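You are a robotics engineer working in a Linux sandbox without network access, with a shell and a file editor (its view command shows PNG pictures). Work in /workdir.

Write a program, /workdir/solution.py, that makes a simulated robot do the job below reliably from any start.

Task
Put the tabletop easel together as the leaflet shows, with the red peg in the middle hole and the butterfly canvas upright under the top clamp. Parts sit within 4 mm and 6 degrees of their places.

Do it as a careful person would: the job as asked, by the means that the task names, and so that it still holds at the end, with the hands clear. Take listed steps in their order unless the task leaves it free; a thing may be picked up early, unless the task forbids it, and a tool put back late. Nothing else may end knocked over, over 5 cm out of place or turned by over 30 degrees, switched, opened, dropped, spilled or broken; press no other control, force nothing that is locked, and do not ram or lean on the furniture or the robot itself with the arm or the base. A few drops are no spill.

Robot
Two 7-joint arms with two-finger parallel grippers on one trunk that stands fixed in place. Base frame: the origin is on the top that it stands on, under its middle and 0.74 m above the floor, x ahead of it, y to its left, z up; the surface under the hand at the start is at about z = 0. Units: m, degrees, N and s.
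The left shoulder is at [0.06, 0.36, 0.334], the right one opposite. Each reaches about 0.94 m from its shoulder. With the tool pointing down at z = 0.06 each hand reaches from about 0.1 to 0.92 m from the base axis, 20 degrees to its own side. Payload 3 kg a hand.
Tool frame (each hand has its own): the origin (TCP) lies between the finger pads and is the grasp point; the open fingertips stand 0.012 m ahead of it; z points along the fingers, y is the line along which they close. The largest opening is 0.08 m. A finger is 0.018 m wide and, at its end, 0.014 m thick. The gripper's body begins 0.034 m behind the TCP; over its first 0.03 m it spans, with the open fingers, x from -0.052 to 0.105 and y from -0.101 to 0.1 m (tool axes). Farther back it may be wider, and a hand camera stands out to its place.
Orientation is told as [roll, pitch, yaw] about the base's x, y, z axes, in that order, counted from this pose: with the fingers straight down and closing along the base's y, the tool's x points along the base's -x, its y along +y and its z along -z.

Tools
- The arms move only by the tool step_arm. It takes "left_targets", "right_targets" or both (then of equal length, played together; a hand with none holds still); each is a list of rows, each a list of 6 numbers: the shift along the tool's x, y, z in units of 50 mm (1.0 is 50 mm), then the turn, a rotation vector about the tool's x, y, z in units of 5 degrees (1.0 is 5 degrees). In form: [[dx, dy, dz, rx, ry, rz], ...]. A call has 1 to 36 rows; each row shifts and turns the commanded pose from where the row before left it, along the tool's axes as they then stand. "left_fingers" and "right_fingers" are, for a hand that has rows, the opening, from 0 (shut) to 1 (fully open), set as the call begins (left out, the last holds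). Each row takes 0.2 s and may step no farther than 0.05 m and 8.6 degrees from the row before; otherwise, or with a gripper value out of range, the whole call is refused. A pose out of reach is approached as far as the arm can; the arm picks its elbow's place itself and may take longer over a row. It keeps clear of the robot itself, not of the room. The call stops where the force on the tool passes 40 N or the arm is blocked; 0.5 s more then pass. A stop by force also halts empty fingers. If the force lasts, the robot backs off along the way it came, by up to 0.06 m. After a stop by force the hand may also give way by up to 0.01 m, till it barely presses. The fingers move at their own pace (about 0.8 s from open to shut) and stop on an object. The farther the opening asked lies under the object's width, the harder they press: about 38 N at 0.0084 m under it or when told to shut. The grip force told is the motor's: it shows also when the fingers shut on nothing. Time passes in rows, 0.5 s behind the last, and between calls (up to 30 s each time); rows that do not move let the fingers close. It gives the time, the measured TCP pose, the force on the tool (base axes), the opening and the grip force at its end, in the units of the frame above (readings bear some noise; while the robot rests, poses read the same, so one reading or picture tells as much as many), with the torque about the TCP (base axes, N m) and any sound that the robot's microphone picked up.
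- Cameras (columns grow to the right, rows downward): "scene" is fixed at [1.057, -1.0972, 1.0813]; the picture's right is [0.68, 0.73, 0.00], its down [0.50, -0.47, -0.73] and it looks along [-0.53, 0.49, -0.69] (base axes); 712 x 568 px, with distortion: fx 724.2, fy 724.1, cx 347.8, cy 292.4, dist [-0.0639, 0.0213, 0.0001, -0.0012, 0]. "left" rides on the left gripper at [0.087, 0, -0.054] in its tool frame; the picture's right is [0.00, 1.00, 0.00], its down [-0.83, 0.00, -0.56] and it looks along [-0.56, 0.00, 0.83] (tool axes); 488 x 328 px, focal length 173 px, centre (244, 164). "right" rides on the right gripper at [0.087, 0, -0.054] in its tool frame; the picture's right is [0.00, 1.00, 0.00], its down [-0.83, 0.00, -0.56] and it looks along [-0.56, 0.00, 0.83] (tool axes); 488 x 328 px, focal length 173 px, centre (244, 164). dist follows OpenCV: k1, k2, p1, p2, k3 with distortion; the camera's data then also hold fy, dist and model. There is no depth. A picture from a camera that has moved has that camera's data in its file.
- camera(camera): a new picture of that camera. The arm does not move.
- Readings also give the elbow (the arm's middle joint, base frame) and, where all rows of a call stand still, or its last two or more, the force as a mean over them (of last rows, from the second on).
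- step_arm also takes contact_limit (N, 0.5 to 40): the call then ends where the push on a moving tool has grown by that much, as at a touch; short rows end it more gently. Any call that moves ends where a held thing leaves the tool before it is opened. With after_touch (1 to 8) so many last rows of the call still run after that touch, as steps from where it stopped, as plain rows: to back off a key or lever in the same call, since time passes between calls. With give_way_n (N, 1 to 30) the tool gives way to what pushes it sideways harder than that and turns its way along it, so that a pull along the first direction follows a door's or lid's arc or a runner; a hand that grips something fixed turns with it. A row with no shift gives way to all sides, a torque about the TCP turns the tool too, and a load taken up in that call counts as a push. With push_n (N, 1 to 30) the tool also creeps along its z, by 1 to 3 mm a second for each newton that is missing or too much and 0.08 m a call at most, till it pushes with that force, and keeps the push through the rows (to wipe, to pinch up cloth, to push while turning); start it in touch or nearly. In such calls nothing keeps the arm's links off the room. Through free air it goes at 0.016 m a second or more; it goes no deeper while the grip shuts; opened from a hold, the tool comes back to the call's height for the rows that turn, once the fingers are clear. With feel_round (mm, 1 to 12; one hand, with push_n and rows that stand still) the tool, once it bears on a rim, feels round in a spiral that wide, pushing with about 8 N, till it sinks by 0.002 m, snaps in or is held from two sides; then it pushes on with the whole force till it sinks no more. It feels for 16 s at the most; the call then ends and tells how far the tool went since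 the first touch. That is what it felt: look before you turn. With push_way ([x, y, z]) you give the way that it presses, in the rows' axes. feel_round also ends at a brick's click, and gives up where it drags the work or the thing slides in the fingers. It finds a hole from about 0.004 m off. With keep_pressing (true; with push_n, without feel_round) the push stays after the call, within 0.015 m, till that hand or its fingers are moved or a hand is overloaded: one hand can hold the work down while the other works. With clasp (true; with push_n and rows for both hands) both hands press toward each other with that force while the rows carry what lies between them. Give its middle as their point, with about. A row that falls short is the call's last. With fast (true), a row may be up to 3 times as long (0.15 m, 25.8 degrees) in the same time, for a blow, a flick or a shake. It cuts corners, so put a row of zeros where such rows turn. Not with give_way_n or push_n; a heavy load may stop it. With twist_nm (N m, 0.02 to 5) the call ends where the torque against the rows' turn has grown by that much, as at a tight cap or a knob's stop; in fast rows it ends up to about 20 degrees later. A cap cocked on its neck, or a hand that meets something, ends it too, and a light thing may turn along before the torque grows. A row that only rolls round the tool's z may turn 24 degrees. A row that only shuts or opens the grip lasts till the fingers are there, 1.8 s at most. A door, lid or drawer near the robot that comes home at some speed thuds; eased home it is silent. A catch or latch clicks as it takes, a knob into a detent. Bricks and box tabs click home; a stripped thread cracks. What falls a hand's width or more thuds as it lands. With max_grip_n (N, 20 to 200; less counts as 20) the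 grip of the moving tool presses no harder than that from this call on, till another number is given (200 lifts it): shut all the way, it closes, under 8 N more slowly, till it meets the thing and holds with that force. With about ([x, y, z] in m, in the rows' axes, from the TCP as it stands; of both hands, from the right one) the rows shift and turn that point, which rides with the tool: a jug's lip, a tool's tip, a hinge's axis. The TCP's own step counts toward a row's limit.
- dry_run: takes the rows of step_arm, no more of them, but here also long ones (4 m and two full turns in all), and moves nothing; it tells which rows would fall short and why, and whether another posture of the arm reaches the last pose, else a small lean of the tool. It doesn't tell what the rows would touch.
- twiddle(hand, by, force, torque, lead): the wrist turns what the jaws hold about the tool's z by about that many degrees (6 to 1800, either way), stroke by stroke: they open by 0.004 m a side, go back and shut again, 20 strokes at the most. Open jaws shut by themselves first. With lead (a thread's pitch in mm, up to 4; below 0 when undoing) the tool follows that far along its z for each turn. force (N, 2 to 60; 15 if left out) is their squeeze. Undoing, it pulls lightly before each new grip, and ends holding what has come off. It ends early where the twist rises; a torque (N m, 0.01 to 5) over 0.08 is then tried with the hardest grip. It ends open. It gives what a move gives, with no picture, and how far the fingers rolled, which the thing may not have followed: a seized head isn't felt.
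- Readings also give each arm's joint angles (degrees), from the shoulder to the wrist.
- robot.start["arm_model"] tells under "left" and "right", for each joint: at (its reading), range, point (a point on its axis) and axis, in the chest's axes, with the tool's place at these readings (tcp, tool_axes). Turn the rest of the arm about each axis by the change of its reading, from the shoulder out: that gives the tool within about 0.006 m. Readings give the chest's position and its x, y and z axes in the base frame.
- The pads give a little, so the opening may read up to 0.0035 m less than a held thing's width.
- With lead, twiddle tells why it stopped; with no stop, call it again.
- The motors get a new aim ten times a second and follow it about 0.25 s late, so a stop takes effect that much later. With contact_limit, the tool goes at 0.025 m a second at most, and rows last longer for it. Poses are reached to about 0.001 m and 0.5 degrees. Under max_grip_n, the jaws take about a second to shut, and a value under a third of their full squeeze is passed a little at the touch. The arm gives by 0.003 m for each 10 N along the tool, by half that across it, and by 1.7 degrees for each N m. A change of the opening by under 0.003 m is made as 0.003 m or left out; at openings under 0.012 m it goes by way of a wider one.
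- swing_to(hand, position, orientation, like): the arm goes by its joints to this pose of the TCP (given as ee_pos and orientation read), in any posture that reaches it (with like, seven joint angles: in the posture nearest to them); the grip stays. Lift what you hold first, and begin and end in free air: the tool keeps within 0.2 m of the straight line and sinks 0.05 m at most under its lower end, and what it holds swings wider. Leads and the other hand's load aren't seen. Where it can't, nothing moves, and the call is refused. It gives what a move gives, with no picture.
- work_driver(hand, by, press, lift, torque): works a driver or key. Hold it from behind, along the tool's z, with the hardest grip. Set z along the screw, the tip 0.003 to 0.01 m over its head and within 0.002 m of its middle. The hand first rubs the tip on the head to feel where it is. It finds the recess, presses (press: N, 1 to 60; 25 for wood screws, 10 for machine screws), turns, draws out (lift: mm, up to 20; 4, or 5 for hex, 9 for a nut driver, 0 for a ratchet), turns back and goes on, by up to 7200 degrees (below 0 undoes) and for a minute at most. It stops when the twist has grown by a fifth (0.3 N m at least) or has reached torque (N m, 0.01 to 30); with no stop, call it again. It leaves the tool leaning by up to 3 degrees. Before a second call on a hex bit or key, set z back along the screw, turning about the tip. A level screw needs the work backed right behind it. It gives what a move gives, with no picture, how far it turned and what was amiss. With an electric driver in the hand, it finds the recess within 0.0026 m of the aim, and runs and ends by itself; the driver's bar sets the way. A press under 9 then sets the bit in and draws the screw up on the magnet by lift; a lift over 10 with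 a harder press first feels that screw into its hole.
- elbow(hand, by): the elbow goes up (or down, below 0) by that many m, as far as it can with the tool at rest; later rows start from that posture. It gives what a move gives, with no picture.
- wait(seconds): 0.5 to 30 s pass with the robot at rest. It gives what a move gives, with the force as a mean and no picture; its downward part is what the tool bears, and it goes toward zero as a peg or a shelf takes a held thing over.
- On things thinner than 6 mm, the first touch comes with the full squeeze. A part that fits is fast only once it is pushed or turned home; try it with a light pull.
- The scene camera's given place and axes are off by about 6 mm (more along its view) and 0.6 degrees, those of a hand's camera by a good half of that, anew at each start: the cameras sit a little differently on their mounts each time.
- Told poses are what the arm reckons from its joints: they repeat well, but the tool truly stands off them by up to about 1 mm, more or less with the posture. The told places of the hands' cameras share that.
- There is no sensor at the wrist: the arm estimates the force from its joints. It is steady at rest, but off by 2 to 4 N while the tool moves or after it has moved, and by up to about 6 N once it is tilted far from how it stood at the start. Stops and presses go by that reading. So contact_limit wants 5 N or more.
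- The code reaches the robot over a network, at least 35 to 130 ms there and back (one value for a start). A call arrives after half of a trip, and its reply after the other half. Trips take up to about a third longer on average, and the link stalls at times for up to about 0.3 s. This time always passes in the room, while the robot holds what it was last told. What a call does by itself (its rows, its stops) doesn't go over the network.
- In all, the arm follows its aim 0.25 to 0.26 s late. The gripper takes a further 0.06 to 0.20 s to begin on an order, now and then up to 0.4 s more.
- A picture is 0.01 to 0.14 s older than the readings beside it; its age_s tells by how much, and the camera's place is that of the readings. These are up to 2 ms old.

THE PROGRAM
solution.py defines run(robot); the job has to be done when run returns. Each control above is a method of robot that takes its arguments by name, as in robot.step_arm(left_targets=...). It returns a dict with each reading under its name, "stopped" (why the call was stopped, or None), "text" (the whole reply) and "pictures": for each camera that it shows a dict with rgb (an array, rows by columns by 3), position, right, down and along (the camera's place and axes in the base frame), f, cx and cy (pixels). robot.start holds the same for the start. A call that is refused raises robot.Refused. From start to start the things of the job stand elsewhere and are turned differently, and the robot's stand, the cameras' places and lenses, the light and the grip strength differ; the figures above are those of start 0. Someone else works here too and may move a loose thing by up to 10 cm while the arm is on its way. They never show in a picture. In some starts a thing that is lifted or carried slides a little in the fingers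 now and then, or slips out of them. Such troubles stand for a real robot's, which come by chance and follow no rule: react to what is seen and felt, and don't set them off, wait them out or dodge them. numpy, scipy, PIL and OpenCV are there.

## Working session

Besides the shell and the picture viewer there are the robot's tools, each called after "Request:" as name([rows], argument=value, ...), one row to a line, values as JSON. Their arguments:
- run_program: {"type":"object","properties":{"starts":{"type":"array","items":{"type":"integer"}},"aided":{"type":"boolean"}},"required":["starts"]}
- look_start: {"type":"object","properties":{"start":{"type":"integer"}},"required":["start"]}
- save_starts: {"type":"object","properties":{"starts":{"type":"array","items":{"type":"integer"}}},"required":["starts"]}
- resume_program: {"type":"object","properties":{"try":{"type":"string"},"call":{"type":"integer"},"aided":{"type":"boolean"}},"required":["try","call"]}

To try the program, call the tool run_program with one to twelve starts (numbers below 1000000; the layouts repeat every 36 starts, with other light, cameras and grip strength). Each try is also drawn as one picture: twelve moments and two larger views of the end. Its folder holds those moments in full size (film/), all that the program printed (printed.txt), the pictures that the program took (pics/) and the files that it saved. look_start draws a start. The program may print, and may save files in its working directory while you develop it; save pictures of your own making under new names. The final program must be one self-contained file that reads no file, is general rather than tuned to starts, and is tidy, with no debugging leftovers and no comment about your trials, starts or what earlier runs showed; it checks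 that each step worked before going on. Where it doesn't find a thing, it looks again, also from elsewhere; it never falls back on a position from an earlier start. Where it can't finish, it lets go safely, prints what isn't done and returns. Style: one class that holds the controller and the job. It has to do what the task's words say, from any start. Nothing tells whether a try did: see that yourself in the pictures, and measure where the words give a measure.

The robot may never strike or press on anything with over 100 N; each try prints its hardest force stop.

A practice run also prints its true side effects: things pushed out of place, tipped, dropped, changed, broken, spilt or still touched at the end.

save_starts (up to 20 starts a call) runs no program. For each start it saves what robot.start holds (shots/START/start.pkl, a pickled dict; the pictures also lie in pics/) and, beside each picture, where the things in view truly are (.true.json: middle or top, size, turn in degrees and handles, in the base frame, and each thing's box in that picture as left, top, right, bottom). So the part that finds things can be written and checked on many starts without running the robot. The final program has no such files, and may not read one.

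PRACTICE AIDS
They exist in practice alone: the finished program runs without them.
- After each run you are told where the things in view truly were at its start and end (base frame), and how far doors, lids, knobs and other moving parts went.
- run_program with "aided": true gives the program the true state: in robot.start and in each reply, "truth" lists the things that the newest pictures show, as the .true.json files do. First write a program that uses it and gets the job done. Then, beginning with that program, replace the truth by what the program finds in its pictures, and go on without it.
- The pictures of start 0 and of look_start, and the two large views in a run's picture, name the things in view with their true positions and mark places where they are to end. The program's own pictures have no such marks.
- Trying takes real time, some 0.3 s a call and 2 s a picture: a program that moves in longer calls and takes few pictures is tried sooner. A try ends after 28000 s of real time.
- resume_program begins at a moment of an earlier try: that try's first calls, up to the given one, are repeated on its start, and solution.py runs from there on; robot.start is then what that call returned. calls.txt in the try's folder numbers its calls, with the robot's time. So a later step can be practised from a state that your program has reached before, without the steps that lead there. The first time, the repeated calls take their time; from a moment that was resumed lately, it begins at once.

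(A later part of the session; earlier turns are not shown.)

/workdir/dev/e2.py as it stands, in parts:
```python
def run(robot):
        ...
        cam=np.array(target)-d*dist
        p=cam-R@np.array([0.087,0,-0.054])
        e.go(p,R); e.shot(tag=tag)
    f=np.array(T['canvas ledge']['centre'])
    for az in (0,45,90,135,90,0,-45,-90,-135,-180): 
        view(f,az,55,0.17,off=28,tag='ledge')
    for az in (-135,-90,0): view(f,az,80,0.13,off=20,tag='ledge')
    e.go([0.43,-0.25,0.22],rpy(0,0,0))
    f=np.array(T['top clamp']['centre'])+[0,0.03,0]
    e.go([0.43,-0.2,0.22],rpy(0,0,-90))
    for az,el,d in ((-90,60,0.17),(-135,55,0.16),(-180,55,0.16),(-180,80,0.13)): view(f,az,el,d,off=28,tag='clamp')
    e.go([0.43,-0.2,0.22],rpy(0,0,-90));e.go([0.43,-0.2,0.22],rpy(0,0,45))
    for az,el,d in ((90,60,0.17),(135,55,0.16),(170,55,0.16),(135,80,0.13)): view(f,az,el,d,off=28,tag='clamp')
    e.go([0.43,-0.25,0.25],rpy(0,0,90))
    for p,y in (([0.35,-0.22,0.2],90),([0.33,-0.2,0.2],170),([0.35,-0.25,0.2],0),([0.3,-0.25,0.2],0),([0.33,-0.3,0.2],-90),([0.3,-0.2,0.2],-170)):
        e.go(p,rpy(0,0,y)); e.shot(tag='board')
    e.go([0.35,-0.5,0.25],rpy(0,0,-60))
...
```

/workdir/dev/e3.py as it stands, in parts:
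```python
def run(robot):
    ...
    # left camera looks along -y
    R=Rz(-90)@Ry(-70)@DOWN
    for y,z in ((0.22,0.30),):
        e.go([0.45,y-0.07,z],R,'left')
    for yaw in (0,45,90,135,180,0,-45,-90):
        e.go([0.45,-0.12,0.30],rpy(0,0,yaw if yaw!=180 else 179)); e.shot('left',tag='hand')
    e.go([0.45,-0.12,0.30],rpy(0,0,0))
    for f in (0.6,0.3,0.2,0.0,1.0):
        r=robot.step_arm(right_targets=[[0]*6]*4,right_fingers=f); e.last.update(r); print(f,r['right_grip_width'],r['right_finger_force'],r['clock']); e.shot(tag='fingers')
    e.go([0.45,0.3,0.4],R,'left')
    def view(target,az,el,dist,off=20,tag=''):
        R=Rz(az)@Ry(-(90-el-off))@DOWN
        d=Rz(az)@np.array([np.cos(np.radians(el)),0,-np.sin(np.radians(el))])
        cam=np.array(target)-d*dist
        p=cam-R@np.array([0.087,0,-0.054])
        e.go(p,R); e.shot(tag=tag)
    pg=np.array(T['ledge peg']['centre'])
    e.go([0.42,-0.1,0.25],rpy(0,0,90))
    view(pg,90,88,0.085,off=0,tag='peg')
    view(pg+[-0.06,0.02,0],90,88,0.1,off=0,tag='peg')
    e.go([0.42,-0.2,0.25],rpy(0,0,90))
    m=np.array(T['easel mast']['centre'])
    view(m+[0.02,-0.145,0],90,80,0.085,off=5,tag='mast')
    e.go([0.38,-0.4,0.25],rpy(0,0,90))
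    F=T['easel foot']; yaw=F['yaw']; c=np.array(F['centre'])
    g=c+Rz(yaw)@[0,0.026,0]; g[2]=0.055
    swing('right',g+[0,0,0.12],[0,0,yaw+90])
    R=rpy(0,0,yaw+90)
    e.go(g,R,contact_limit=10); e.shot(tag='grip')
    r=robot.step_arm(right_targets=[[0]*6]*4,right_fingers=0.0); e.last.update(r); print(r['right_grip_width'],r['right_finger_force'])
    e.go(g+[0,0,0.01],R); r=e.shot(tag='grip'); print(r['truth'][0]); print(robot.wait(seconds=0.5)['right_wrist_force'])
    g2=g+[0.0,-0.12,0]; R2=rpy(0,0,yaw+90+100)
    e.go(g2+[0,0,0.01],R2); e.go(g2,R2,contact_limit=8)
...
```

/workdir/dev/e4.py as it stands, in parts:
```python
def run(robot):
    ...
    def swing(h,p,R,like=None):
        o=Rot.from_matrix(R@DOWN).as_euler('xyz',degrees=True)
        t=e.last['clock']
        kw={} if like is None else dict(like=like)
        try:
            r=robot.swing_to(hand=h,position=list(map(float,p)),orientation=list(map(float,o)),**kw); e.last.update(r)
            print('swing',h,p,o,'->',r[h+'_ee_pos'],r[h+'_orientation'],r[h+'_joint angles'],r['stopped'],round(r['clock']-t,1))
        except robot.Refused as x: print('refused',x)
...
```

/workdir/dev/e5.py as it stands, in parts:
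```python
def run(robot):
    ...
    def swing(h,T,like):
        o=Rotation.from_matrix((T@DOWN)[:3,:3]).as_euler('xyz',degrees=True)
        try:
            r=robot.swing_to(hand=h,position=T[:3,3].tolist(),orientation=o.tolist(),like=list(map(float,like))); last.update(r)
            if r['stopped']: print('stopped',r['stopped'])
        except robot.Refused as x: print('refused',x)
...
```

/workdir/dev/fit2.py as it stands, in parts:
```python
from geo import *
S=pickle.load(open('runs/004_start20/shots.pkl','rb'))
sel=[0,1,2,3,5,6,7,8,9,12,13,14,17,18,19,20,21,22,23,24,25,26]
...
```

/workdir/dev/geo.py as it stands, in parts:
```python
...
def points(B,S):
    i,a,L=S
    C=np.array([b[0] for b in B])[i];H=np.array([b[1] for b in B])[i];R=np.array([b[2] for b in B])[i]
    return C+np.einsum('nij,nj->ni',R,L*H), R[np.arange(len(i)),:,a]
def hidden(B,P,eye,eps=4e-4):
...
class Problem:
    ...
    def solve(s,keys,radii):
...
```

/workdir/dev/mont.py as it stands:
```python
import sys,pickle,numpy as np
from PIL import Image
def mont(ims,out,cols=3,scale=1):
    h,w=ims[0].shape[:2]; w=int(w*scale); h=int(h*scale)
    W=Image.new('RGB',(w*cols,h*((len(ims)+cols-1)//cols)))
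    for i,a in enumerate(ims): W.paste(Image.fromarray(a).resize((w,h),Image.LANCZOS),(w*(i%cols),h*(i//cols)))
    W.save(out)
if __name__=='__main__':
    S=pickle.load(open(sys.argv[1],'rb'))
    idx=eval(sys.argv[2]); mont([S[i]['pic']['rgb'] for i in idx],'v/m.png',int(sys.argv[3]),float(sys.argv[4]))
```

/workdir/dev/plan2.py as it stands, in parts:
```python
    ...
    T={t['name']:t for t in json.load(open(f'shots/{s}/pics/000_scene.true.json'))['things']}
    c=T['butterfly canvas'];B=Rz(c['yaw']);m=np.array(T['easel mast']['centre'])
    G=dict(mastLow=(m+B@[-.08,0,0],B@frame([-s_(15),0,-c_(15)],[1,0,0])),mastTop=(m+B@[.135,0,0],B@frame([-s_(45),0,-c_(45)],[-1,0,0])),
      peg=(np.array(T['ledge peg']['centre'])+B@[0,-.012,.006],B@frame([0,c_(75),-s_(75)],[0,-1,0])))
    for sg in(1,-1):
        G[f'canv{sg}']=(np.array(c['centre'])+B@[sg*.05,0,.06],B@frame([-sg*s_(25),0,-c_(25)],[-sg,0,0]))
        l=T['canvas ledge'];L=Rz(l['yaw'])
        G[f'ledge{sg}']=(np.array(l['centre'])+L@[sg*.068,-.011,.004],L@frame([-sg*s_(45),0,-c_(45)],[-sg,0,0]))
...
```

View /workdir/v/m2.png

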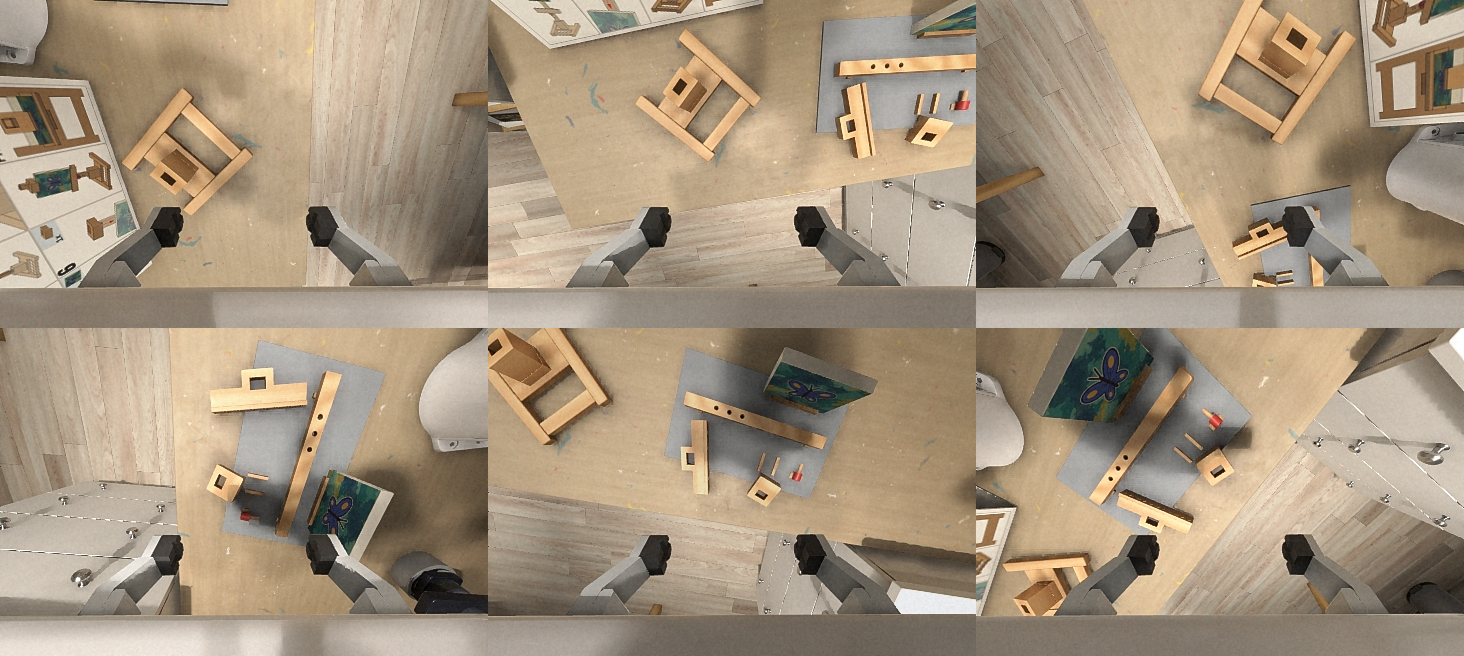

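View /workdir/v/m.png

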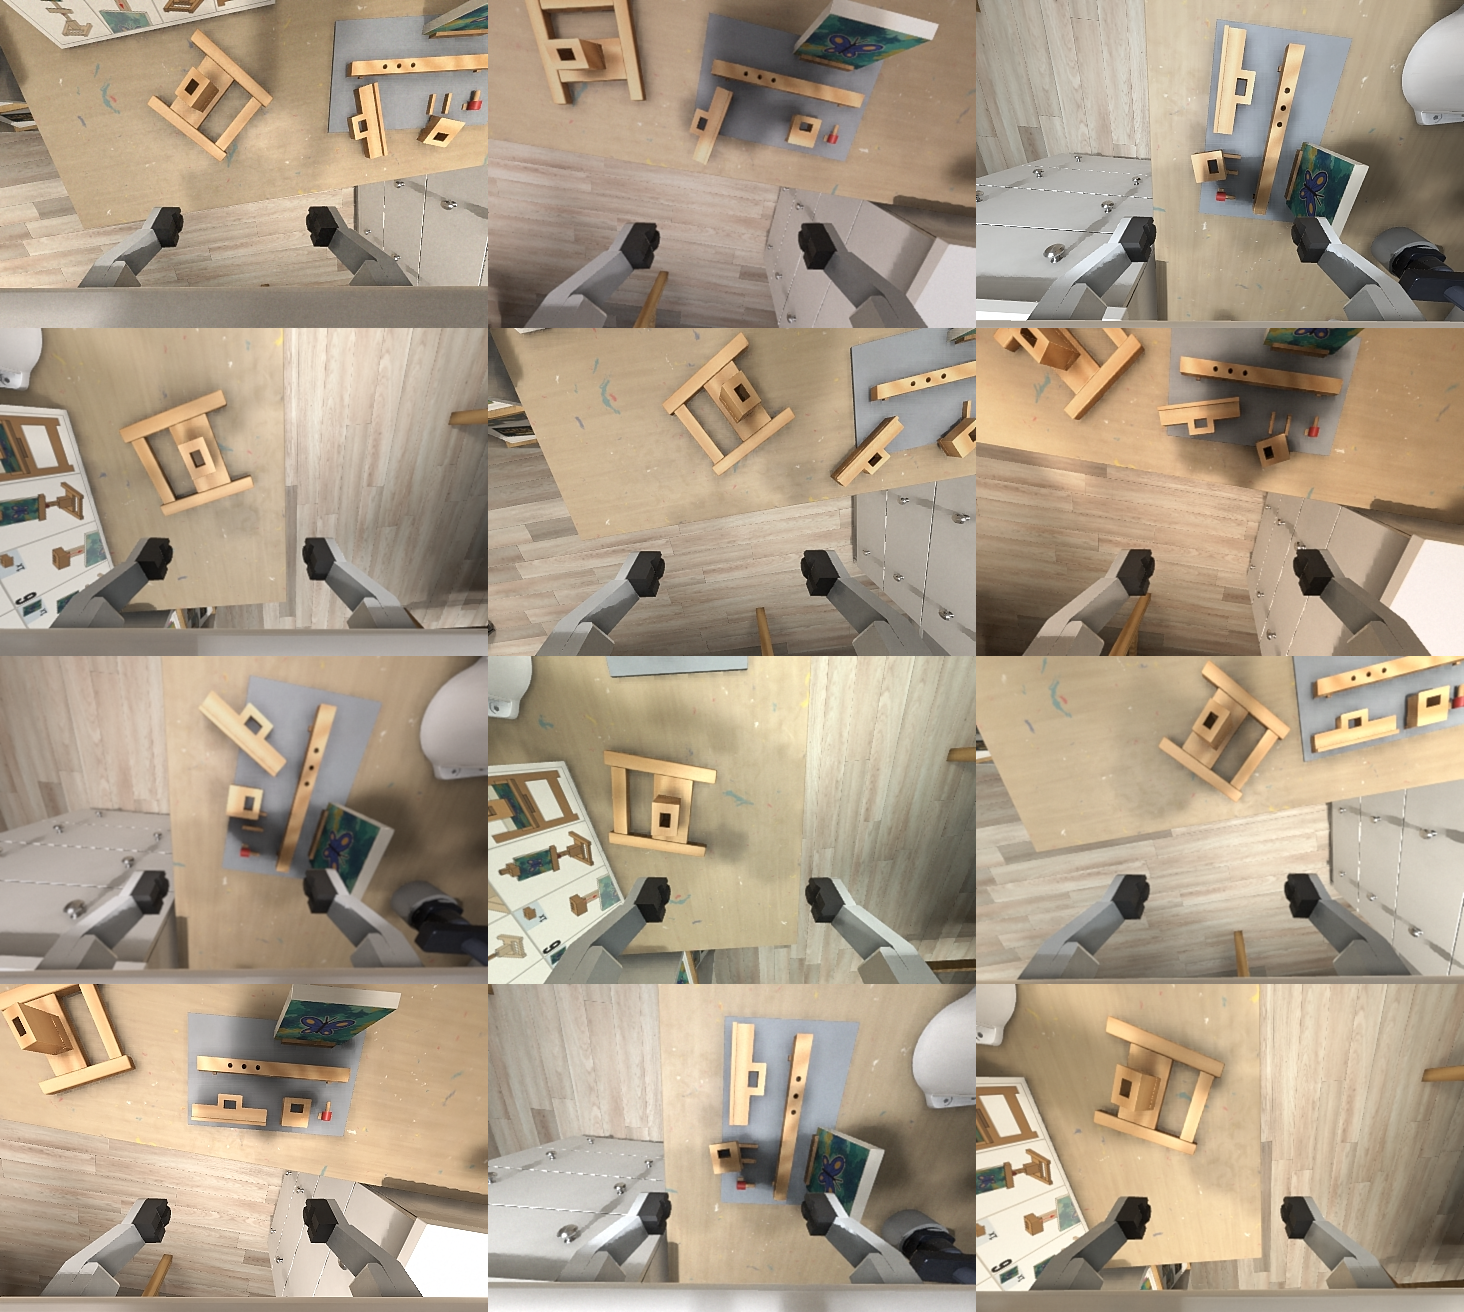

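```bash
cd /workdir && cat > dev/vis.py <<'EOF'
import itertools, pickle, time
import cv2
import numpy as np
from numpy.linalg import inv, norm
from scipy.spatial.transform import Rotation

def move(x=0.0, y=0.0, z=0.0):
    T = np.eye(4); T[:3, 3] = x, y, z
    return T
def turn(axis, degrees):
    T = np.eye(4); T[:3, :3] = Rotation.from_euler(axis, degrees, degrees=True).as_matrix()
    return T
def twist(x):
    T = move(*x[:3]); T[:3, :3] = Rotation.from_rotvec(x[3:], degrees=True).as_matrix()
    return T
def untwist(T):
    return np.r_[T[:3, 3], Rotation.from_matrix(T[:3, :3]).as_rotvec(degrees=True)]
def apply(T, points):
    return points @ T[:3, :3].T + T[:3, 3]
def blocks(*spans):
    return np.array([move(*np.add(s[::2], s[1::2]) / 2) @ np.diag([*np.abs(np.subtract(s[1::2], s[::2])) / 2, 1]) for s in spans])
def collar(half, front, back, low, high):
    x, y = 12.4, 8.4
    return blocks((-half, -x, front, back, low, high), (x, half, front, back, low, high), (-x, x, front, -y, low, high), (-x, x, y, back, low, high))
DOWN = turn('y', 180)
SOCKET = move(0, 28.5, 66.2) @ turn('x', -12)
HOLES = (62, 88, 115)
SHAPES = {
    'foot': np.r_[blocks((-87, -63, -95, 95, 0, 18.3), (63, 87, -95, 95, 0, 18.3), (-63, 63, -85.6, -61.3, 0, 16.5), (-63, 63, -11.6, 56.4, 0, 16.5)), SOCKET @ collar(28, -20, 20, -56, 0)],
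    'mast': blocks((-12, 12, -8, 8, 0, 286.5), (-9.5, 9.5, -5.5, 5.5, 286.5, 290)),
    'peg': blocks((-6, 6, -18, 0, -6, 6), (-2.5, 2.5, 0, 20, -2.5, 2.5)),
    'ledge': np.r_[collar(24, -36, 19, 0, 18), blocks((-75, -24, -36, -3.8, 0, 18), (24, 75, -36, -3.8, 0, 18), (-75, 75, -36, -29.6, 18, 25))],
    'canvas': blocks((-65, 65, -8.5, 8.5, 0, 130)),
    'clamp': np.r_[collar(26, -36, 19, 0, 18), blocks((-26, 26, -36, -29.6, -7, 0))],
    'board': blocks((-170, 170, -105, 105, 0, 6)),
    'leaflet': move(0, -96, 0) @ turn('x', -19.5) @ blocks((-210, 210, 0, 3, 0, 281)),
}
WOOD = (1, 0, -1)
TINT = {'peg': (1, -2, 1), 'board': (-1, 0, 1), 'canvas': (.5, .3, .2), 'leaflet': (-.5, 0, 1)}
RESTS = {
    'foot': [move()], 'board': [move()], 'leaflet': [move()],
    'mast': [move(145, 0, 20) @ turn('y', -90) @ turn('z', -90)],
    'peg': [move(0, 0, 14.5)],
    'ledge': [move(0, 0, 6)], 'clamp': [move(0, 0, 12)], 'canvas': [move(0, 0, 6)],
}
def box_edges(boxes, spacing=2.0):
    inverse, found = inv(boxes), []
    for box, a, (s, t) in itertools.product(boxes, range(3), itertools.product((-1, 1), repeat=2)):
        u, v, w = box[:3, a], s * box[:3, (a + 1) % 3], t * box[:3, (a + 2) % 3]
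        count = int(2 * norm(u) / spacing) + 1
        P = box[:3, 3] + v + w + np.outer((2 * np.arange(count) + 1) / count - 1, u)
        v, w = v / norm(v), w / norm(w)
        for side in (v - w, w - v, v + w):
            P = P[~(np.abs((P + 0.2 * side) @ inverse[:, :3, :3].transpose(0, 2, 1) + inverse[:, None, :3, 3]) <= 1).all(2).any(0)]
        found += [(p, v, w) for p in P]
    return found
def round_edges(radius, y, z=0, face=None, sense=1, count=16):
    def spoke(k): return np.array([np.cos(2 * np.pi * k / count), 0, np.sin(2 * np.pi * k / count)])
    return [(radius * spoke(k) + (0, y, z), *((spoke(k - .5), spoke(k + .5)) if face is None else ((0, face, 0), sense * spoke(k)))) for k in range(count)]
def outline(name):
    if name == 'peg':
        e = round_edges(8.5, -18, face=-1, count=24) + round_edges(8.5, 0, face=1, count=24) + round_edges(2, 20, face=1, count=8)
        for y in range(-16, 16, 2): e += round_edges(8.5 if y < 0 else 3.65, y + .5, count=24)
        return np.array(e)
    e = box_edges(SHAPES[name])
    if name == 'mast':
        for z, side in itertools.product(HOLES, (-1, 1)): e += round_edges(4, 8 * side, z, side, -1)
    return np.array(e)
EDGES = {n: outline(n) for n in SHAPES}
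def hand_boxes(opening):
    h = opening / 2
    return blocks(*[(-x, x, s * h, s * (h + y), z0, z1) for s in (-1, 1) for x, y, z0, z1 in ((9, 14, -8, 12), (10, 20, -22, -8), (11, 26, -36, -22))],
        (-20, 20, -102, 102, -50, -36), (-32, 32, -102, 102, -104, -50), (-52, -28, -16, 16, -85, -47))
def hidden(boxes, points, eye):
    inverse = inv(boxes)
    A, b = inverse[:, :3, :3].transpose(0, 2, 1), inverse[:, None, :3, 3]
    ray = eye - points
    length = norm(ray, axis=1)
    start, way = points @ A + b, (ray / length[:, None]) @ A + 1e-12
    near, far = (-np.sign(way) - start) / way, (np.sign(way) - start) / way
    return (np.minimum(far.min(2), length) - np.maximum(near.max(2), 0) > 0.4).any(0)

class Vis:
    def __init__(self):
        self.mount = np.eye(4); self.poses = {}
    def view(self, picture, tool, opening):
        told = move(*np.multiply(picture['position'], 1000))
        told[:3, :3] = Rotation.from_matrix(np.c_[picture['right'], picture['down'], picture['along']]).as_matrix()
        return dict(image=cv2.GaussianBlur(picture['rgb'].astype(np.float32), (0, 0), 0.6), told=told, f=picture['f'],
                    centre=np.array([picture['cx'], picture['cy']]) - 0.5, hand=tool @ hand_boxes(opening + 0), tool=tool, rgb=picture['rgb'])
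    def project(self, view, points):
        local = apply(inv(view['told'] @ self.mount), points)
        depth = np.maximum(local[:, 2:], 1)
        pixels = local[:, :2] / depth * view['f'] + view['centre']
        inside = (local[:, 2] > 20) & (np.abs(pixels - view['centre']) < view['centre'] - 4).all(1)
        return pixels, local, inside
    def visible(self, view, name, pose, others):
        eye = (view['told'] @ self.mount)[:3, 3]
        P, N = apply(pose, EDGES[name][:, 0]), EDGES[name][:, 1:] @ pose[:3, :3].T
        facing = np.einsum('nij,nj->ni', N, eye - P) > 0
        sharp = (N[:, 0] * N[:, 1]).sum(1) < 0.5
        _, local, inside = self.project(view, P)
        stride = np.clip(local[:, 2] // 120, 1, 4) if name != 'peg' else 1
        keep = inside & facing.any(1) & (sharp | ~facing.all(1)) & (np.arange(len(P)) % stride == 0)
        grown = view['hand'] + view['hand'] / norm(view['hand'], axis=1, keepdims=True) * (1.5, 1.5, 1.5, 0)
        keep[keep] = ~hidden(np.r_[pose @ SHAPES[name], grown, others], P[keep], eye)
        return EDGES[name][keep]
    def match(self, view, pose, edges, reach):
        P = apply(pose, edges[:, 0])
        pixels = self.project(view, P)[0]
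        along = self.project(view, P + np.cross(edges[:, 1], edges[:, 2]) @ pose[:3, :3].T)[0] - pixels
        along /= norm(along, axis=1, keepdims=True) + 1e-9
        across = along[:, ::-1] * (1, -1)
        steps = np.arange(-reach - 1, reach + 1.1, 0.5)
        line = pixels[:, None] + steps[:, None] * across[:, None]
        profile = sum(cv2.remap(view['image'], (line + k * along[:, None]).astype(np.float32), None, cv2.INTER_LINEAR, borderMode=cv2.BORDER_REPLICATE) for k in (-1, 0, 1)) / 3
        slope = norm(profile[:, 2:] - profile[:, :-2], axis=2) / (profile[:, 1:-1].mean(2) + 60) * 200
        left, mid, right = slope[:, :-2], slope[:, 1:-1], slope[:, 2:]
        merit = ((mid >= left) & (mid > right)) * np.minimum(mid, 25) * np.exp(-1.4 * (steps[2:-2] / reach) ** 2)
        pick = np.arange(len(P)), merit.argmax(1)
        shift = steps[2:-2][pick[1]] + 0.25 * (left - right)[pick] / np.minimum((left - 2 * mid + right)[pick], -1e-6)
        weight = np.clip((mid[pick] - 4) / 12, 0, 1) * (merit[pick] > 0)
        return pixels + shift[:, None] * across, across, weight
    def fit(self, views, guesses, reaches=(4, 2.5, 1.5), calibrate=False):
        """guesses: name -> (pose, frame, slack)"""
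        names = list(guesses)
        poses = {n: guesses[n][0] for n in names}
        slack = np.concatenate([guesses[n][2] for n in names] + [(4, 4, 8, 1, 1, 1) if calibrate else [1e-4] * 6])
        state, mount = np.zeros(len(slack)), self.mount
        for reach in reaches:
            pairs = []
            for k, name in enumerate(names):
                others = np.concatenate([T @ SHAPES[n] for n, T in {**self.poses, **poses}.items() if n not in (name, 'board')] + [np.empty((0, 4, 4))])
                for view in views:
                    edges = self.visible(view, name, poses[name], others)
                    if len(edges): pairs.append((k, view, edges[:, 0], *self.match(view, poses[name], edges, reach)))
            for _ in range(3):
                H, g = np.diag(slack ** -2.0), -state / slack ** 2
                support = np.zeros((len(names), 2))
                for k, view, points, found, across, weight in pairs:
                    P = apply(poses[names[k]], points)
                    pixels, local, _ = self.project(view, P)
                    error = ((found - pixels) * across).sum(1)
                    pull = np.c_[across, -(across * local[:, :2]).sum(1) / local[:, 2]] * view['f'] / local[:, 2:]
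                    to_frame = inv(guesses[names[k]][1]) @ view['told'] @ self.mount
                    push, arm = pull @ to_frame[:3, :3].T, apply(to_frame, local) - state[6 * k:6 * k + 3]
                    J = np.zeros((len(P), len(state)))
                    J[:, 6 * k:6 * k + 6] = np.c_[push, np.radians(np.cross(arm, push))]
                    J[:, -6:] = -np.c_[pull, np.radians(np.cross(local, pull))]
                    w = weight / (1 + (error / (0.25 * reach)) ** 2)
                    H += J.T @ (w[:, None] * J); g += J.T @ (w * error)
                    support[k] += (weight * np.exp(-0.5 * (error / 0.6) ** 2)).sum(), len(P)
                state += np.linalg.solve(H, g)
                self.mount = mount @ twist(state[-6:]) if calibrate else mount
                for k, name in enumerate(names):
                    pose, frame, _ = guesses[name]
                    poses[name] = frame @ twist(state[6 * k:6 * k + 6]) @ inv(frame) @ pose
        return poses, dict(zip(names, support[:, 0] / (support[:, 1] + 10)))
    def sweep(self, views, name, rest, area, count=4, cell=2.5):
        P, N = apply(rest, EDGES[name][:, 0]), EDGES[name][:, 1:] @ rest[:3, :3].T
        rim = (N[:, :, 2].min(1) < 0.01) & (N[:, :, 2].max(1) > 0.01) & ~hidden(rest @ SHAPES[name], P, np.array([0, 0, 1e4]))
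        if name == 'leaflet': rim = (P[:, 2] < 1) & (N[:, :, 2].max(1) > 0.1)
        pick = np.flatnonzero(rim)[::rim.sum() // 90 + 1]
        P, out = P[pick], N[pick].sum(1)[:, :2]
        out /= norm(out, axis=1, keepdims=True)
        level = np.round(P[:, 2] / 4) * 4
        pad = int(norm(P[:, :2], axis=1).max() / cell) + 2
        xs, ys = (np.arange(area[i] - pad * cell, area[i + 1] + pad * cell, cell) for i in (0, 2))
        slopes = {}
        for z in np.unique(level):
            grid = np.stack(np.meshgrid(xs, ys, [z], indexing='ij'), -1).reshape(-1, 3)
            total, seen = 0, 0
            for view in views:
                pixels, local, inside = self.project(view, grid)
                inside &= pixels[:, 1] < 280
                flat = cv2.remap(view['image'], pixels.reshape(len(xs), -1, 2).astype(np.float32), None, cv2.INTER_LINEAR)
                tint = cv2.GaussianBlur(flat @ np.float32(TINT.get(name, WOOD)), (0, 0), 0.8)
                slope = np.array(np.gradient(tint))
                weight = (inside * (300 / np.maximum(norm(local, axis=1), 100)) ** 4).reshape(tint.shape)
                total, seen = total + weight * slope / (norm(slope, axis=0) + 6), seen + weight
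            slopes[z] = cv2.GaussianBlur((total / (seen + 0.05)).transpose(1, 2, 0).astype(np.float32), (0, 0), 0.8).transpose(2, 0, 1).copy()
        nx, ny = len(xs) - 2 * pad, len(ys) - 2 * pad
        found = []
        step = float(np.clip(200 / pad, 2.5, 15))
        for yaw in np.arange(0, 360, step):
            R = turn('z', yaw)[:2, :2]
            score = np.zeros((nx, ny), np.float32)
            for (i, j), (a, b), z in zip(np.round(P[:, :2] @ R.T / cell).astype(int) + pad, np.float32(out @ R.T), level):
                score -= a * slopes[z][0, i:i + nx, j:j + ny] + b * slopes[z][1, i:i + nx, j:j + ny]
            for _ in range(2):
                i, j = np.unravel_index(score.argmax(), score.shape)
                found.append((score[i, j] / len(P), xs[i + pad], ys[j + pad], yaw))
                score[max(i - 6, 0):i + 7, max(j - 6, 0):j + 7] = -1e3
        best = []
        for s, x, y, yaw in sorted(found, reverse=True):
            if len(best) < count and all(np.hypot(x - b[1], y - b[2]) > 12 or abs((yaw - b[3] + 180) % 360 - 180) > 25 for b in best):
                best.append((s, x, y, yaw))
        return [(s, move(x, y) @ turn('z', yaw) @ rest) for s, x, y, yaw in best]
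    def draw(self, view, poses, scale=2, crop=None):
        im = cv2.resize(view['rgb'], None, fx=scale, fy=scale, interpolation=cv2.INTER_CUBIC)
        for name, pose in poses.items():
            others = np.concatenate([T @ SHAPES[n] for n, T in poses.items() if n not in (name, 'board')] + [np.empty((0, 4, 4))])
            e = self.visible(view, name, pose, others)
            if len(e):
                for u, v in np.round((self.project(view, apply(pose, e[:, 0]))[0] + .5) * scale - .5).astype(int): im[v:v + 2, u:u + 2] = (0, 0, 255)
        return im
def tool_of(read, hand='right'):
    return move(*np.multiply(read[hand + '_ee_pos'], 1000)) @ turn('xyz', read[hand + '_orientation']) @ DOWN
def load(V, shots): return [V.view(s['pic'], tool_of(s['read']), s['read']['right_grip_width'] * 1000) for s in shots]
NAMES = {'foot': 'easel foot', 'mast': 'easel mast', 'peg': 'ledge peg', 'ledge': 'canvas ledge', 'canvas': 'butterfly canvas', 'clamp': 'top clamp', 'board': 'easel parts board', 'leaflet': 'easel leaflet'}
MID = {'foot': (0, 0, 35), 'mast': (0, 0, 145), 'peg': (0, 1, 0), 'ledge': (0, -8.5, 12.5), 'canvas': (0, 0, 65), 'clamp': (0, -8.5, 5.5), 'board': (0, 0, 10), 'leaflet': (0, 0, 133)}
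def err(name, pose, truth):
    t = [x for x in truth if x['name'] == NAMES[name]]
    if not t: return np.full(4, np.nan)
    yaw = np.degrees(np.arctan2(pose[1, 0], pose[0, 0]))
    return np.r_[apply(pose, np.array(MID[name])) - np.multiply(t[0]['centre'], 1000), (yaw - t[0]['yaw'] + 180) % 360 - 180]
EOF
cat > dev/t.py <<'EOF'
import sys; sys.path.insert(0,'dev')
from vis import *
np.set_printoptions(suppress=True,linewidth=160,precision=1)
for s in range(36,39):
    S=pickle.load(open(f'runs/007_start{s}/survey.pkl','rb'))['shots']; truth=sum([x['truth'] for x in S],[])
    V=Vis(); views=load(V,S)
    for n in ['board','foot','leaflet','mast','canvas','ledge','clamp','peg']:
        t=time.time(); c=V.sweep(views,n,RESTS[n][0],(-100 if n=='leaflet' else 100,560,-900,80),3)
        print(s,n,round(time.time()-t,1),*[f'{sc:.2f} {err(n,T,truth).round()}' for sc,T in c])
EOF
python3 dev/t.py
```

```text
36 board 0.7 0.33 [-1. -6. -0.  2.] 0.32 [  -1.   -4.    0. -178.] 0.23 [ 99. -19.   0. 180.]
36 foot 1.2 0.37 [-0.  1.  0. -2.] 0.23 [-36. -26.   0. 179.] 0.19 [ 24.  24.   0. 179.]
36 leaflet 0.9 0.53 [ 0. -3.  0.  0.] 0.51 [ 0. 14.  0.  0.] 0.39 [362. 504.   0. 172.]
36 mast 0.6 0.57 [ 2.  0. -1.  0.] 0.52 [   2.   -2.   -1. -180.] 0.47 [ -1. -25.  -1.   0.]
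36 canvas 0.2 0.34 [ -44.   64.    0. -114.] 0.34 [-44.  64.   0.  67.] 0.33 [ 148. -150.   -0.  -76.]
36 ledge 0.4 0.27 [-0.  1. -0. -1.] 0.21 [-113.   47.   -1. -107.] 0.20 [-111.   72.   -1. -107.]
36 clamp 0.2 0.38 [-2. -2.  4.  4.] 0.32 [-169. -485.    4. -123.] 0.30 [ -2.  -4.   4. -28.]
36 peg 0.2 0.49 [  2.   2.  -0. -38.] 0.49 [  13.    2.   -0. -128.] 0.48 [-1. -6. -0. 22.]
37 board 0.7 0.42 [ -2.  -1.   0. 180.] 0.42 [-2.  2.  0. -0.] 0.26 [ -2. -18.   0.  -0.]
37 foot 1.2 0.38 [-0.  2.  0.  1.] 0.22 [ 42.   9.  -0. 180.] 0.20 [-33.  -6.  -0. 180.]
37 leaflet 0.9 0.42 [nan nan nan nan] 0.42 [nan nan nan nan] 0.36 [nan nan nan nan]
37 mast 0.6 0.55 [-2.  2. -1. -1.] 0.51 [ -2.  -1.  -1. 179.] 0.45 [ 1. 27. -1. -1.]
37 canvas 0.3 0.48 [-4.  4.  0. -2.] 0.46 [ -4.   1.   0. 176.] 0.42 [ -4. -22.   0.  -2.]
37 ledge 0.4 0.30 [-0.  0. -0.  3.] 0.23 [  4.  26.  -0. 179.] 0.23 [-118.   72.   -1.  -80.]
37 clamp 0.2 0.60 [-2.  2. -2. -4.] 0.48 [ -3.  -1.  -2. -90.] 0.46 [-3.  1. -2. 91.]
37 peg 0.2 0.51 [  1.   8.  -0. -43.] 0.51 [  13.    8.   -0. -133.] 0.51 [ 1. -4. -0. 47.]
38 board 0.7 0.42 [-2.  2.  0. -0.] 0.42 [ -2.   2.   0. 180.] 0.29 [-49.   5.   0.  -0.]
38 foot 1.2 0.40 [-0.  4.  0.  1.] 0.25 [-43.  18.   0. 178.] 0.21 [ 27.  -6.   0. 178.]
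38 leaflet 0.9 0.44 [-2. -7.  0.  0.] 0.43 [-2. 10.  0.  0.] 0.36 [308. 468.   0. 178.]
38 mast 0.6 0.55 [-2.  3. -1. -1.] 0.51 [ -2.   0.  -1. 179.] 0.43 [ -2. -22.  -1.  -1.]
38 canvas 0.3 0.46 [-61.  80.   0.  62.] 0.45 [ -61.   80.    0. -119.] 0.41 [ -44.   70.    0. -119.]
38 ledge 0.4 0.45 [-5.  2. -1.  0.] 0.27 [ 23.   0.  -1. 177.] 0.23 [ -5. -16.  -1.   0.]
38 clamp 0.2 0.52 [ 1.  1. -2.  0.] 0.43 [ -34. -135.   -2.  -21.] 0.42 [ -1.   1.  -2. -84.]
38 peg 0.2 0.52 [ 3. -4. -0. 47.] 0.52 [  3.   8.  -0. -28.] 0.51 [  15.    8.   -0. -133.]
```

```bash
cd /workdir && sed -i "s/'peg': (1, -2, 1), 'board': (-1, 0, 1), 'canvas': (.5, .3, .2)/'peg': (.6, -.9, .3), 'board': (-1, 0, 1), 'canvas': (0, 0, 1)/" dev/vis.py && cat > dev/t.py <<'EOF'
import sys; sys.path.insert(0,'dev')
from vis import *
from mont import mont
np.set_printoptions(suppress=True,linewidth=180,precision=1)
FLAT=(10,10,.3,.2,.2,8); LOOSE=(10,10,4,8,8,10)
def guess(n,T):
    c=apply(T,np.array(MID[n],float)); return (T,move(*c),FLAT if n in('foot','board','leaflet') else (10,10,2,2,2,8) if n in('mast','canvas') else LOOSE)
ims=[]
for s in range(36,48):
    S=pickle.load(open(f'runs/007_start{s}/survey.pkl','rb'))['shots']; truth=sum([x['truth'] for x in S],[])
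    V=Vis(); views=load(V,S); t=time.time(); A=(100,560,-900,80)
    g={n:guess(n,V.sweep(views,n,RESTS[n][0],A,1)[0][1]) for n in ['board','foot']}
    P,q=V.fit(views,g,(8,6,4,3,2,1.5),True); V.poses.update(P)
    print(s,'mount',untwist(V.mount).round(2),{k:round(float(v),2) for k,v in q.items()},err('foot',P['foot'],truth),err('board',P['board'],truth))
    for n in ['mast','canvas','ledge','clamp','peg']:
        out=[]
        for sc,T in V.sweep(views,n,RESTS[n][0],A,5):
            P,q=V.fit(views,{n:guess(n,T)},(4,3,2,1.5)); out.append((q[n],sc,P[n]))
        out.sort(key=lambda x:-x[0]); V.poses[n]=out[0][2]
        if s<40 or np.abs(err(n,out[0][2],truth)).max()>2: print('  ',n,*[f'{q:.2f}/{sc:.2f} {err(n,T,truth).round()}' for q,sc,T in out[:3]])
    P,q=V.fit(views,{n:guess(n,T) for n,T in V.poses.items()},(2,1.5),True); V.poses.update(P)
    print('   mount',untwist(V.mount).round(2),round(time.time()-t,1))
    if s in(36,42): ims+=[V.draw(views[i],V.poses,2)[:500,300:] for i in (3,4)]
mont(ims,'v/m.png',2,1)
EOF
python3 dev/t.py
```

```text
36 mount [-2.3  6.4 -9.5  0.4  0.3  0.3] {'board': 0.6, 'foot': 0.74} [-3.  -0.  -0.5 -0.1] [-0.8  0.6  0.3 -0. ]
   mast 0.83/0.60 [-1.  1.  2. -0.] 0.76/0.55 [ -1.  -2.   2. 180.] 0.68/0.45 [  1.  12.   1. 180.]
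   canvas 0.59/0.36 [  -0.   -1.    3. -180.] 0.23/0.35 [ -40. -437.   -1. -173.] 0.21/0.35 [ -41. -458.   -2. -173.]
   ledge 0.79/0.41 [-1.  0.  2. -0.] 0.45/0.22 [-38.  -5.   2.  -0.] 0.33/0.20 [ -4.  24.  -1. 178.]
   clamp 0.62/0.52 [ 1. -2.  2. -2.] 0.54/0.39 [ -43. -158.    1.  -61.] 0.48/0.38 [  1.  -2.   3. -92.]
   peg 0.72/0.47 [-1.  0.  0. -1.] 0.56/0.44 [ 10.   8.  -3. -94.] 0.46/0.46 [  13.    5.   -1. -135.]
   mount [-2.   6.7 -9.2  0.5  0.3  0.2] 4.7
37 mount [ 1.  -2.2  3.9 -0.1  0.  -0. ] {'board': 0.54, 'foot': 0.65} [-0.4  1.   0.   0.4] [  -1.     1.1   -0.  -180. ]
   mast 0.80/0.56 [-1.  1.  1. -0.] 0.74/0.53 [ -1.  -1.   0. 180.] 0.70/0.47 [-0. 28.  0. -0.]
   canvas 0.77/0.48 [  -3.    1.   -1. -180.] 0.77/0.52 [-3.  1. -1.  0.] 0.33/0.43 [ -3. -21.   0.   0.]
   ledge 0.70/0.30 [-1.  1.  1.  0.] 0.31/0.20 [   4.   23.    1. -180.] 0.29/0.23 [-23. 193.   5. -79.]
   clamp 0.74/0.61 [-2.  1.  1.  0.] 0.62/0.38 [  -2.    1.    1. -180.] 0.50/0.47 [-1.  0.  0. 91.]
   peg 0.80/0.48 [-1.  1.  0.  1.] 0.42/0.44 [ 11. -12.  -0. 106.] 0.40/0.45 [ -1.   6.  -1. -41.]
   mount [ 1.5 -1.7  4.1  0.  -0.1 -0.1] 4.4
38 mount [-3.4  1.5  0.5  0.3  0.2 -0.3] {'board': 0.63, 'foot': 0.73} [-1.   1.8 -0.2 -0.2] [-1.6  1.5  0.2  0.5]
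   mast 0.84/0.58 [-2.  2. -1.  0.] 0.79/0.53 [  -3.   -0.   -1. -180.] 0.73/0.44 [  -3.   15.   -2. -180.]
   canvas 0.77/0.45 [  -3.    2.   -0. -179.] 0.76/0.43 [-3.  2. -0.  1.] 0.27/0.45 [-55.  77.  -1.  63.]
   ledge 0.80/0.50 [-1.  1.  2.  0.] 0.53/0.27 [ -2. -12.  -3.   1.] 0.45/0.29 [  22.    1.    2. -180.]
   clamp 0.72/0.56 [-1.  2.  3.  0.] 0.57/0.44 [ -32. -135.   -4.  -17.] 0.45/0.42 [-1.  0.  0. 88.]
   peg 0.77/0.49 [-1.  3. -2. -0.] 0.60/0.46 [  19.    2.   -2. -177.] 0.46/0.47 [  0.   7.  -2. -23.]
   mount [-2.8  1.9  0.9  0.4  0.  -0.3] 4.7
39 mount [ 3.1  3.1 -3.2 -0.1  0.   0.1] {'board': 0.53, 'foot': 0.69} [ 0.2  0.2 -0.2 -0.2] [  -0.5    1.2    0.2 -179.5]
   mast 0.84/0.55 [-1.  1.  1.  0.] 0.78/0.51 [ -1.  -2.   1. 180.] 0.73/0.45 [ 2. 26.  1.  0.]
   canvas 0.72/0.39 [  -1.    2.   -0. -180.] 0.17/0.39 [  20.   32.    1. -117.] 0.14/0.37 [  21. -467.   -0.    4.]
   ledge 0.77/0.40 [0. 1. 1. 0.] 0.39/0.28 [ -22.   -9.    2. -179.] 0.32/0.20 [-12.  34.  -1.   1.]
   clamp 0.69/0.49 [ 1.  1.  3. -1.] 0.58/0.37 [ -37. -135.   -2.  152.] 0.47/0.40 [  1.  -0.   4. -91.]
   peg 0.79/0.50 [-0.  1.  1.  1.] 0.59/0.47 [  19.   -1.   -1. -179.] 0.47/0.49 [  1.   5.   1. -19.]
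   mount [ 3.4  3.6 -2.9 -0.  -0.   0.1] 4.7
40 mount [-1.4 -2.7  2.5 -0.2  0.   0.5] {'board': 0.62, 'foot': 0.73} [-0.5  0.7 -0.4  0.4] [  -1.1    1.6    0.4 -179.9]
   canvas 0.80/0.54 [  -2.    2.    0. -180.] 0.80/0.55 [-2.  2.  0.  0.] 0.41/0.46 [ -2. -10.  -0.   0.]
   peg 0.74/0.49 [-1.  3. -0. -0.] 0.49/0.49 [  13.    8.    2. -121.] 0.45/0.49 [  0.   7.   1. -50.]
   mount [-1.2 -2.9  2.6 -0.2 -0.   0.5] 4.7
41 mount [-4.  -1.   4.3 -0.1  0.2  0.1] {'board': 0.53, 'foot': 0.61} [-2.6  1.   0.1 -0.5] [-2.1 -0.5 -0.   0. ]
   mast 0.82/0.57 [-2.  1.  0.  0.] 0.76/0.51 [ -2.  -2.   0. 180.] 0.68/0.44 [ -3.  19.  -0. 180.]
   canvas 0.66/0.49 [  -2.    1.    1. -179.] 0.66/0.50 [-2.  1.  1.  1.] 0.22/0.47 [  21. -463.   -0.    0.]
   clamp 0.68/0.56 [-1.  0.  2. -0.] 0.58/0.38 [ -1.  -1.   2. 180.] 0.52/0.40 [ -34. -151.   -1.   75.]
   peg 0.77/0.43 [-2.  0.  2. -2.] 0.44/0.42 [ -1.   6.  -1. -49.] 0.39/0.39 [  9. -10.  -2.  97.]
   mount [-3.5 -0.8  4.6 -0.1  0.2  0.1] 4.8
42 mount [ 3.6  2.  -0.3  0.2  0.3  0.3] {'board': 0.45, 'foot': 0.61} [ 1.1 -0.1 -0.1 -0.1] [1.6 0.1 0.1 0.5]
   canvas 0.56/0.46 [   0.    1.   -1. -179.] 0.56/0.48 [ 0.  1. -1.  1.] 0.30/0.37 [  -0.  -19.    0. -180.]
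   peg 0.71/0.48 [1. 1. 2. 1.] 0.56/0.44 [  21.   -1.    1. -179.] 0.46/0.45 [  2.   4.   0. -14.]
   mount [3.7 2.6 0.2 0.3 0.3 0.3] 4.8
43 mount [-4.9 -1.4  0.8 -0.   0.2 -0.2] {'board': 0.59, 'foot': 0.71} [-1.3 -0.5 -0.2 -0. ] [-0.3  0.9  0.1 -0.4]
   canvas 0.68/0.44 [  -1.    0.    1. -180.] 0.68/0.48 [-1.  1.  1.  0.] 0.18/0.44 [-102. -437.    2.  -74.]
   clamp 0.73/0.51 [-0. -0.  4.  0.] 0.46/0.42 [ -2.   0.   0. -90.] 0.44/0.39 [-1. -0.  2. 89.]
   mount [-4.2 -1.5  1.3 -0.1  0.1 -0.2] 4.9
44 mount [ 0.4 -0.   0.8 -0.   0.6  0.1] {'board': 0.67, 'foot': 0.66} [ 1.  -0.6 -0.  -0.3] [   0.3    0.7    0.  -179.6]
   canvas 0.59/0.51 [  -0.    1.    1. -179.] 0.59/0.54 [-0.  1.  1.  1.] 0.18/0.51 [  30. -403.    3.  173.]
   mount [ 0.4  0.2  0.8 -0.   0.6  0.1] 4.9
45 mount [ 2.5  2.1 -1.   0.3  0.4 -0.3] {'board': 0.72, 'foot': 0.72} [-1.7 -1.1 -0.4 -0.2] [-1.8 -0.1  0.4  0.3]
   mast 0.86/0.58 [-2. -0.  1.  0.] 0.78/0.52 [  -2.   -3.    0. -180.] 0.76/0.48 [-5. 26.  0.  0.]
   canvas 0.79/0.51 [  -3.   -0.    1. -180.] 0.79/0.48 [-3. -0.  1.  0.] 0.46/0.40 [-6. 25. -0.  1.]
   clamp 0.79/0.65 [-1. -1.  2.  0.] 0.65/0.43 [ -1.  -1.   2. 180.] 0.63/0.43 [  16. -132.   -6.    0.]
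   mount [ 2.3  2.  -1.   0.2  0.4 -0.3] 4.9
46 mount [-4.1  3.9 -3.  -0.   0.2 -0.2] {'board': 0.61, 'foot': 0.73} [-1.8  0.7 -0.3 -0.2] [-0.1  1.9  0.3 -0.1]
   canvas 0.71/0.41 [  -1.    2.    0. -180.] 0.71/0.43 [-1.  2.  0.  0.] 0.25/0.41 [-39.  67.  -0.  56.]
   ledge 0.76/0.49 [-1.  0.  2. -0.] 0.46/0.26 [ -0. -14.  -3.   0.] 0.42/0.33 [ 22.   2.   2. 180.]
   peg 0.80/0.48 [-1.  1.  2. -0.] 0.48/0.46 [  12.    8.    0. -106.] 0.40/0.47 [  15.    9.   -0. -146.]
   mount [-3.7  4.2 -2.8  0.   0.1 -0.3] 4.8
47 mount [-0.1  1.2 -3.3 -0.2  0.7  0.1] {'board': 0.6, 'foot': 0.68} [-0.2 -0.8 -0.3 -0.5] [ 1.   0.7  0.3 -0.5]
   canvas 0.73/0.45 [  -1.    1.   -0. -180.] 0.72/0.44 [-1.  1. -0.  0.] 0.30/0.44 [ -2. -23.   1. 179.]
   ledge 0.72/0.37 [ 2. -1.  2. -0.] 0.38/0.21 [-24.  23.   3.  -0.] 0.35/0.24 [-15. -18.   1. 180.]
   clamp 0.72/0.66 [ 2. -1.  2.  0.] 0.60/0.41 [  2.  -0.   2. 180.] 0.40/0.50 [ 2. -0. -0. 89.]
   mount [ 0.1  1.5 -3.  -0.1  0.7  0. ] 5.0
```

```bash
cd /workdir && cat > dev/t.py <<'EOF'
import sys; sys.path.insert(0,'dev')
from vis import *
from mont import mont
np.set_printoptions(suppress=True,linewidth=180,precision=1)
FLAT=(10,10,.3,.2,.2,8); LOOSE=(10,10,4,8,8,10)
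def guess(n,T):
    c=apply(T,np.array(MID[n],float)); return (T,move(*c),FLAT if n in('foot','board','leaflet') else (10,10,2,2,2,8) if n in('mast','canvas') else LOOSE)
S=pickle.load(open(f'runs/004_start20/shots.pkl','rb')); S=[s for s in S if s['cam']=='right']
V=Vis(); views=load(V,S); A=(100,560,-450,80)
for i,v in enumerate(views): print(i,S[i]['tag'],v['told'][:3,3].round(),end='; ')
far=[v for v in views if v['told'][2,3]>170]
g={n:guess(n,V.sweep(far,n,RESTS[n][0],A,1)[0][1]) for n in ['board','mast']}
P,q=V.fit(views,g,(8,6,4,3,2,1.5),True); V.poses.update(P)
B=P['board']
if B[1,0]<0: B=B@turn('z',180)
print(untwist(V.mount),untwist(inv(B)@P['mast']))
def rect(v,z,sc=3.5):
    xs=np.arange(-180,180,1/sc); ys=np.arange(115,-115,-1/sc)
    X,Y=np.meshgrid(xs,ys); px=V.project(v,apply(B,np.c_[X.ravel(),Y.ravel(),np.full(X.size,z)]))[0]
    im=cv2.remap(v['rgb'],px.reshape(*X.shape,2).astype('f4'),None,cv2.INTER_CUBIC)
    for x in range(-160,180,20):
        for y in range(-100,120,20): cv2.circle(im,(int((x+180)*sc),int((115-y)*sc)),2,(0,0,255),-1)
        cv2.putText(im,str(x),(int((x+180)*sc)-10,14),0,.45,(0,0,0))
    for y in range(-100,120,20): cv2.putText(im,str(y),(0,int((115-y)*sc)+4),0,.45,(0,0,0))
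    return im
pickle.dump((V.mount,B),open('dev/b20.pkl','wb'))
mont([v['rgb'] for v in views],'v/m.png',6,.5)
c=[np.linalg.norm(v['told'][:3,3]-apply(B,np.array([40,-20,170.]))) for v in views]; i=int(np.argmin(c)); print(i)
mont([rect(views[i],13)],'v/m2.png',1,1)
EOF
python3 dev/t.py
```

```text
0 ledge [ 304. -327.  159.]; 1 ledge [ 334. -395.  158.]; 2 ledge [ 400. -425.  157.]; 3 ledge [ 471. -396.  157.]; 4 ledge [ 401. -424.  158.]; 5 ledge [ 304. -327.  157.]; 6 ledge [ 334. -257.  158.]; 7 ledge [ 401. -230.  158.]; 8 ledge [ 471. -258.  158.]; 9 ledge [ 495. -303.  157.]; 10 ledge [ 495. -303.  157.]; 11 ledge [ 495. -302.  157.]; 12 ledge [ 380. -327.  146.]; 13 clamp [391. -80. 167.]; 14 clamp [454. -98. 151.]; 15 clamp [454. -99. 151.]; 16 clamp [454. -99. 151.]; 17 clamp [ 391. -249.  166.]; 18 clamp [ 457. -229.  150.]; 19 clamp [ 482. -180.  152.]; 20 clamp [ 408. -181.  147.]; 21 board [ 350. -307.  253.]; 22 board [ 416. -215.  253.]; 23 board [ 264. -250.  253.]; 24 board [ 214. -250.  254.]; 25 board [ 332. -214.  254.]; 26 board [ 379. -182.  253.]; 27 foot [ 281. -657.  187.]; 28 grip [ 281. -656.  109.]; 29 grip [ 281. -656.  129.]; [ 2.6  0.9 -8.5 -0.4 -0.4  0.5] [-144.5   15.1   21.4   70.2   68.8   70.1]
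6
```

```bash
cd /workdir && cat >> dev/t.py <<'EOF'
mont([rect(views[25],13,2.2)[:,:],rect(views[13],13,2.2),cv2.resize(views[20]['rgb'],(792,506),interpolation=cv2.INTER_CUBIC),cv2.resize(views[6]['rgb'],(792,506),interpolation=cv2.INTER_CUBIC)],'v/m2.png',2,1)
EOF
python3 dev/t.py >/dev/null
```

```text
(no output)
```

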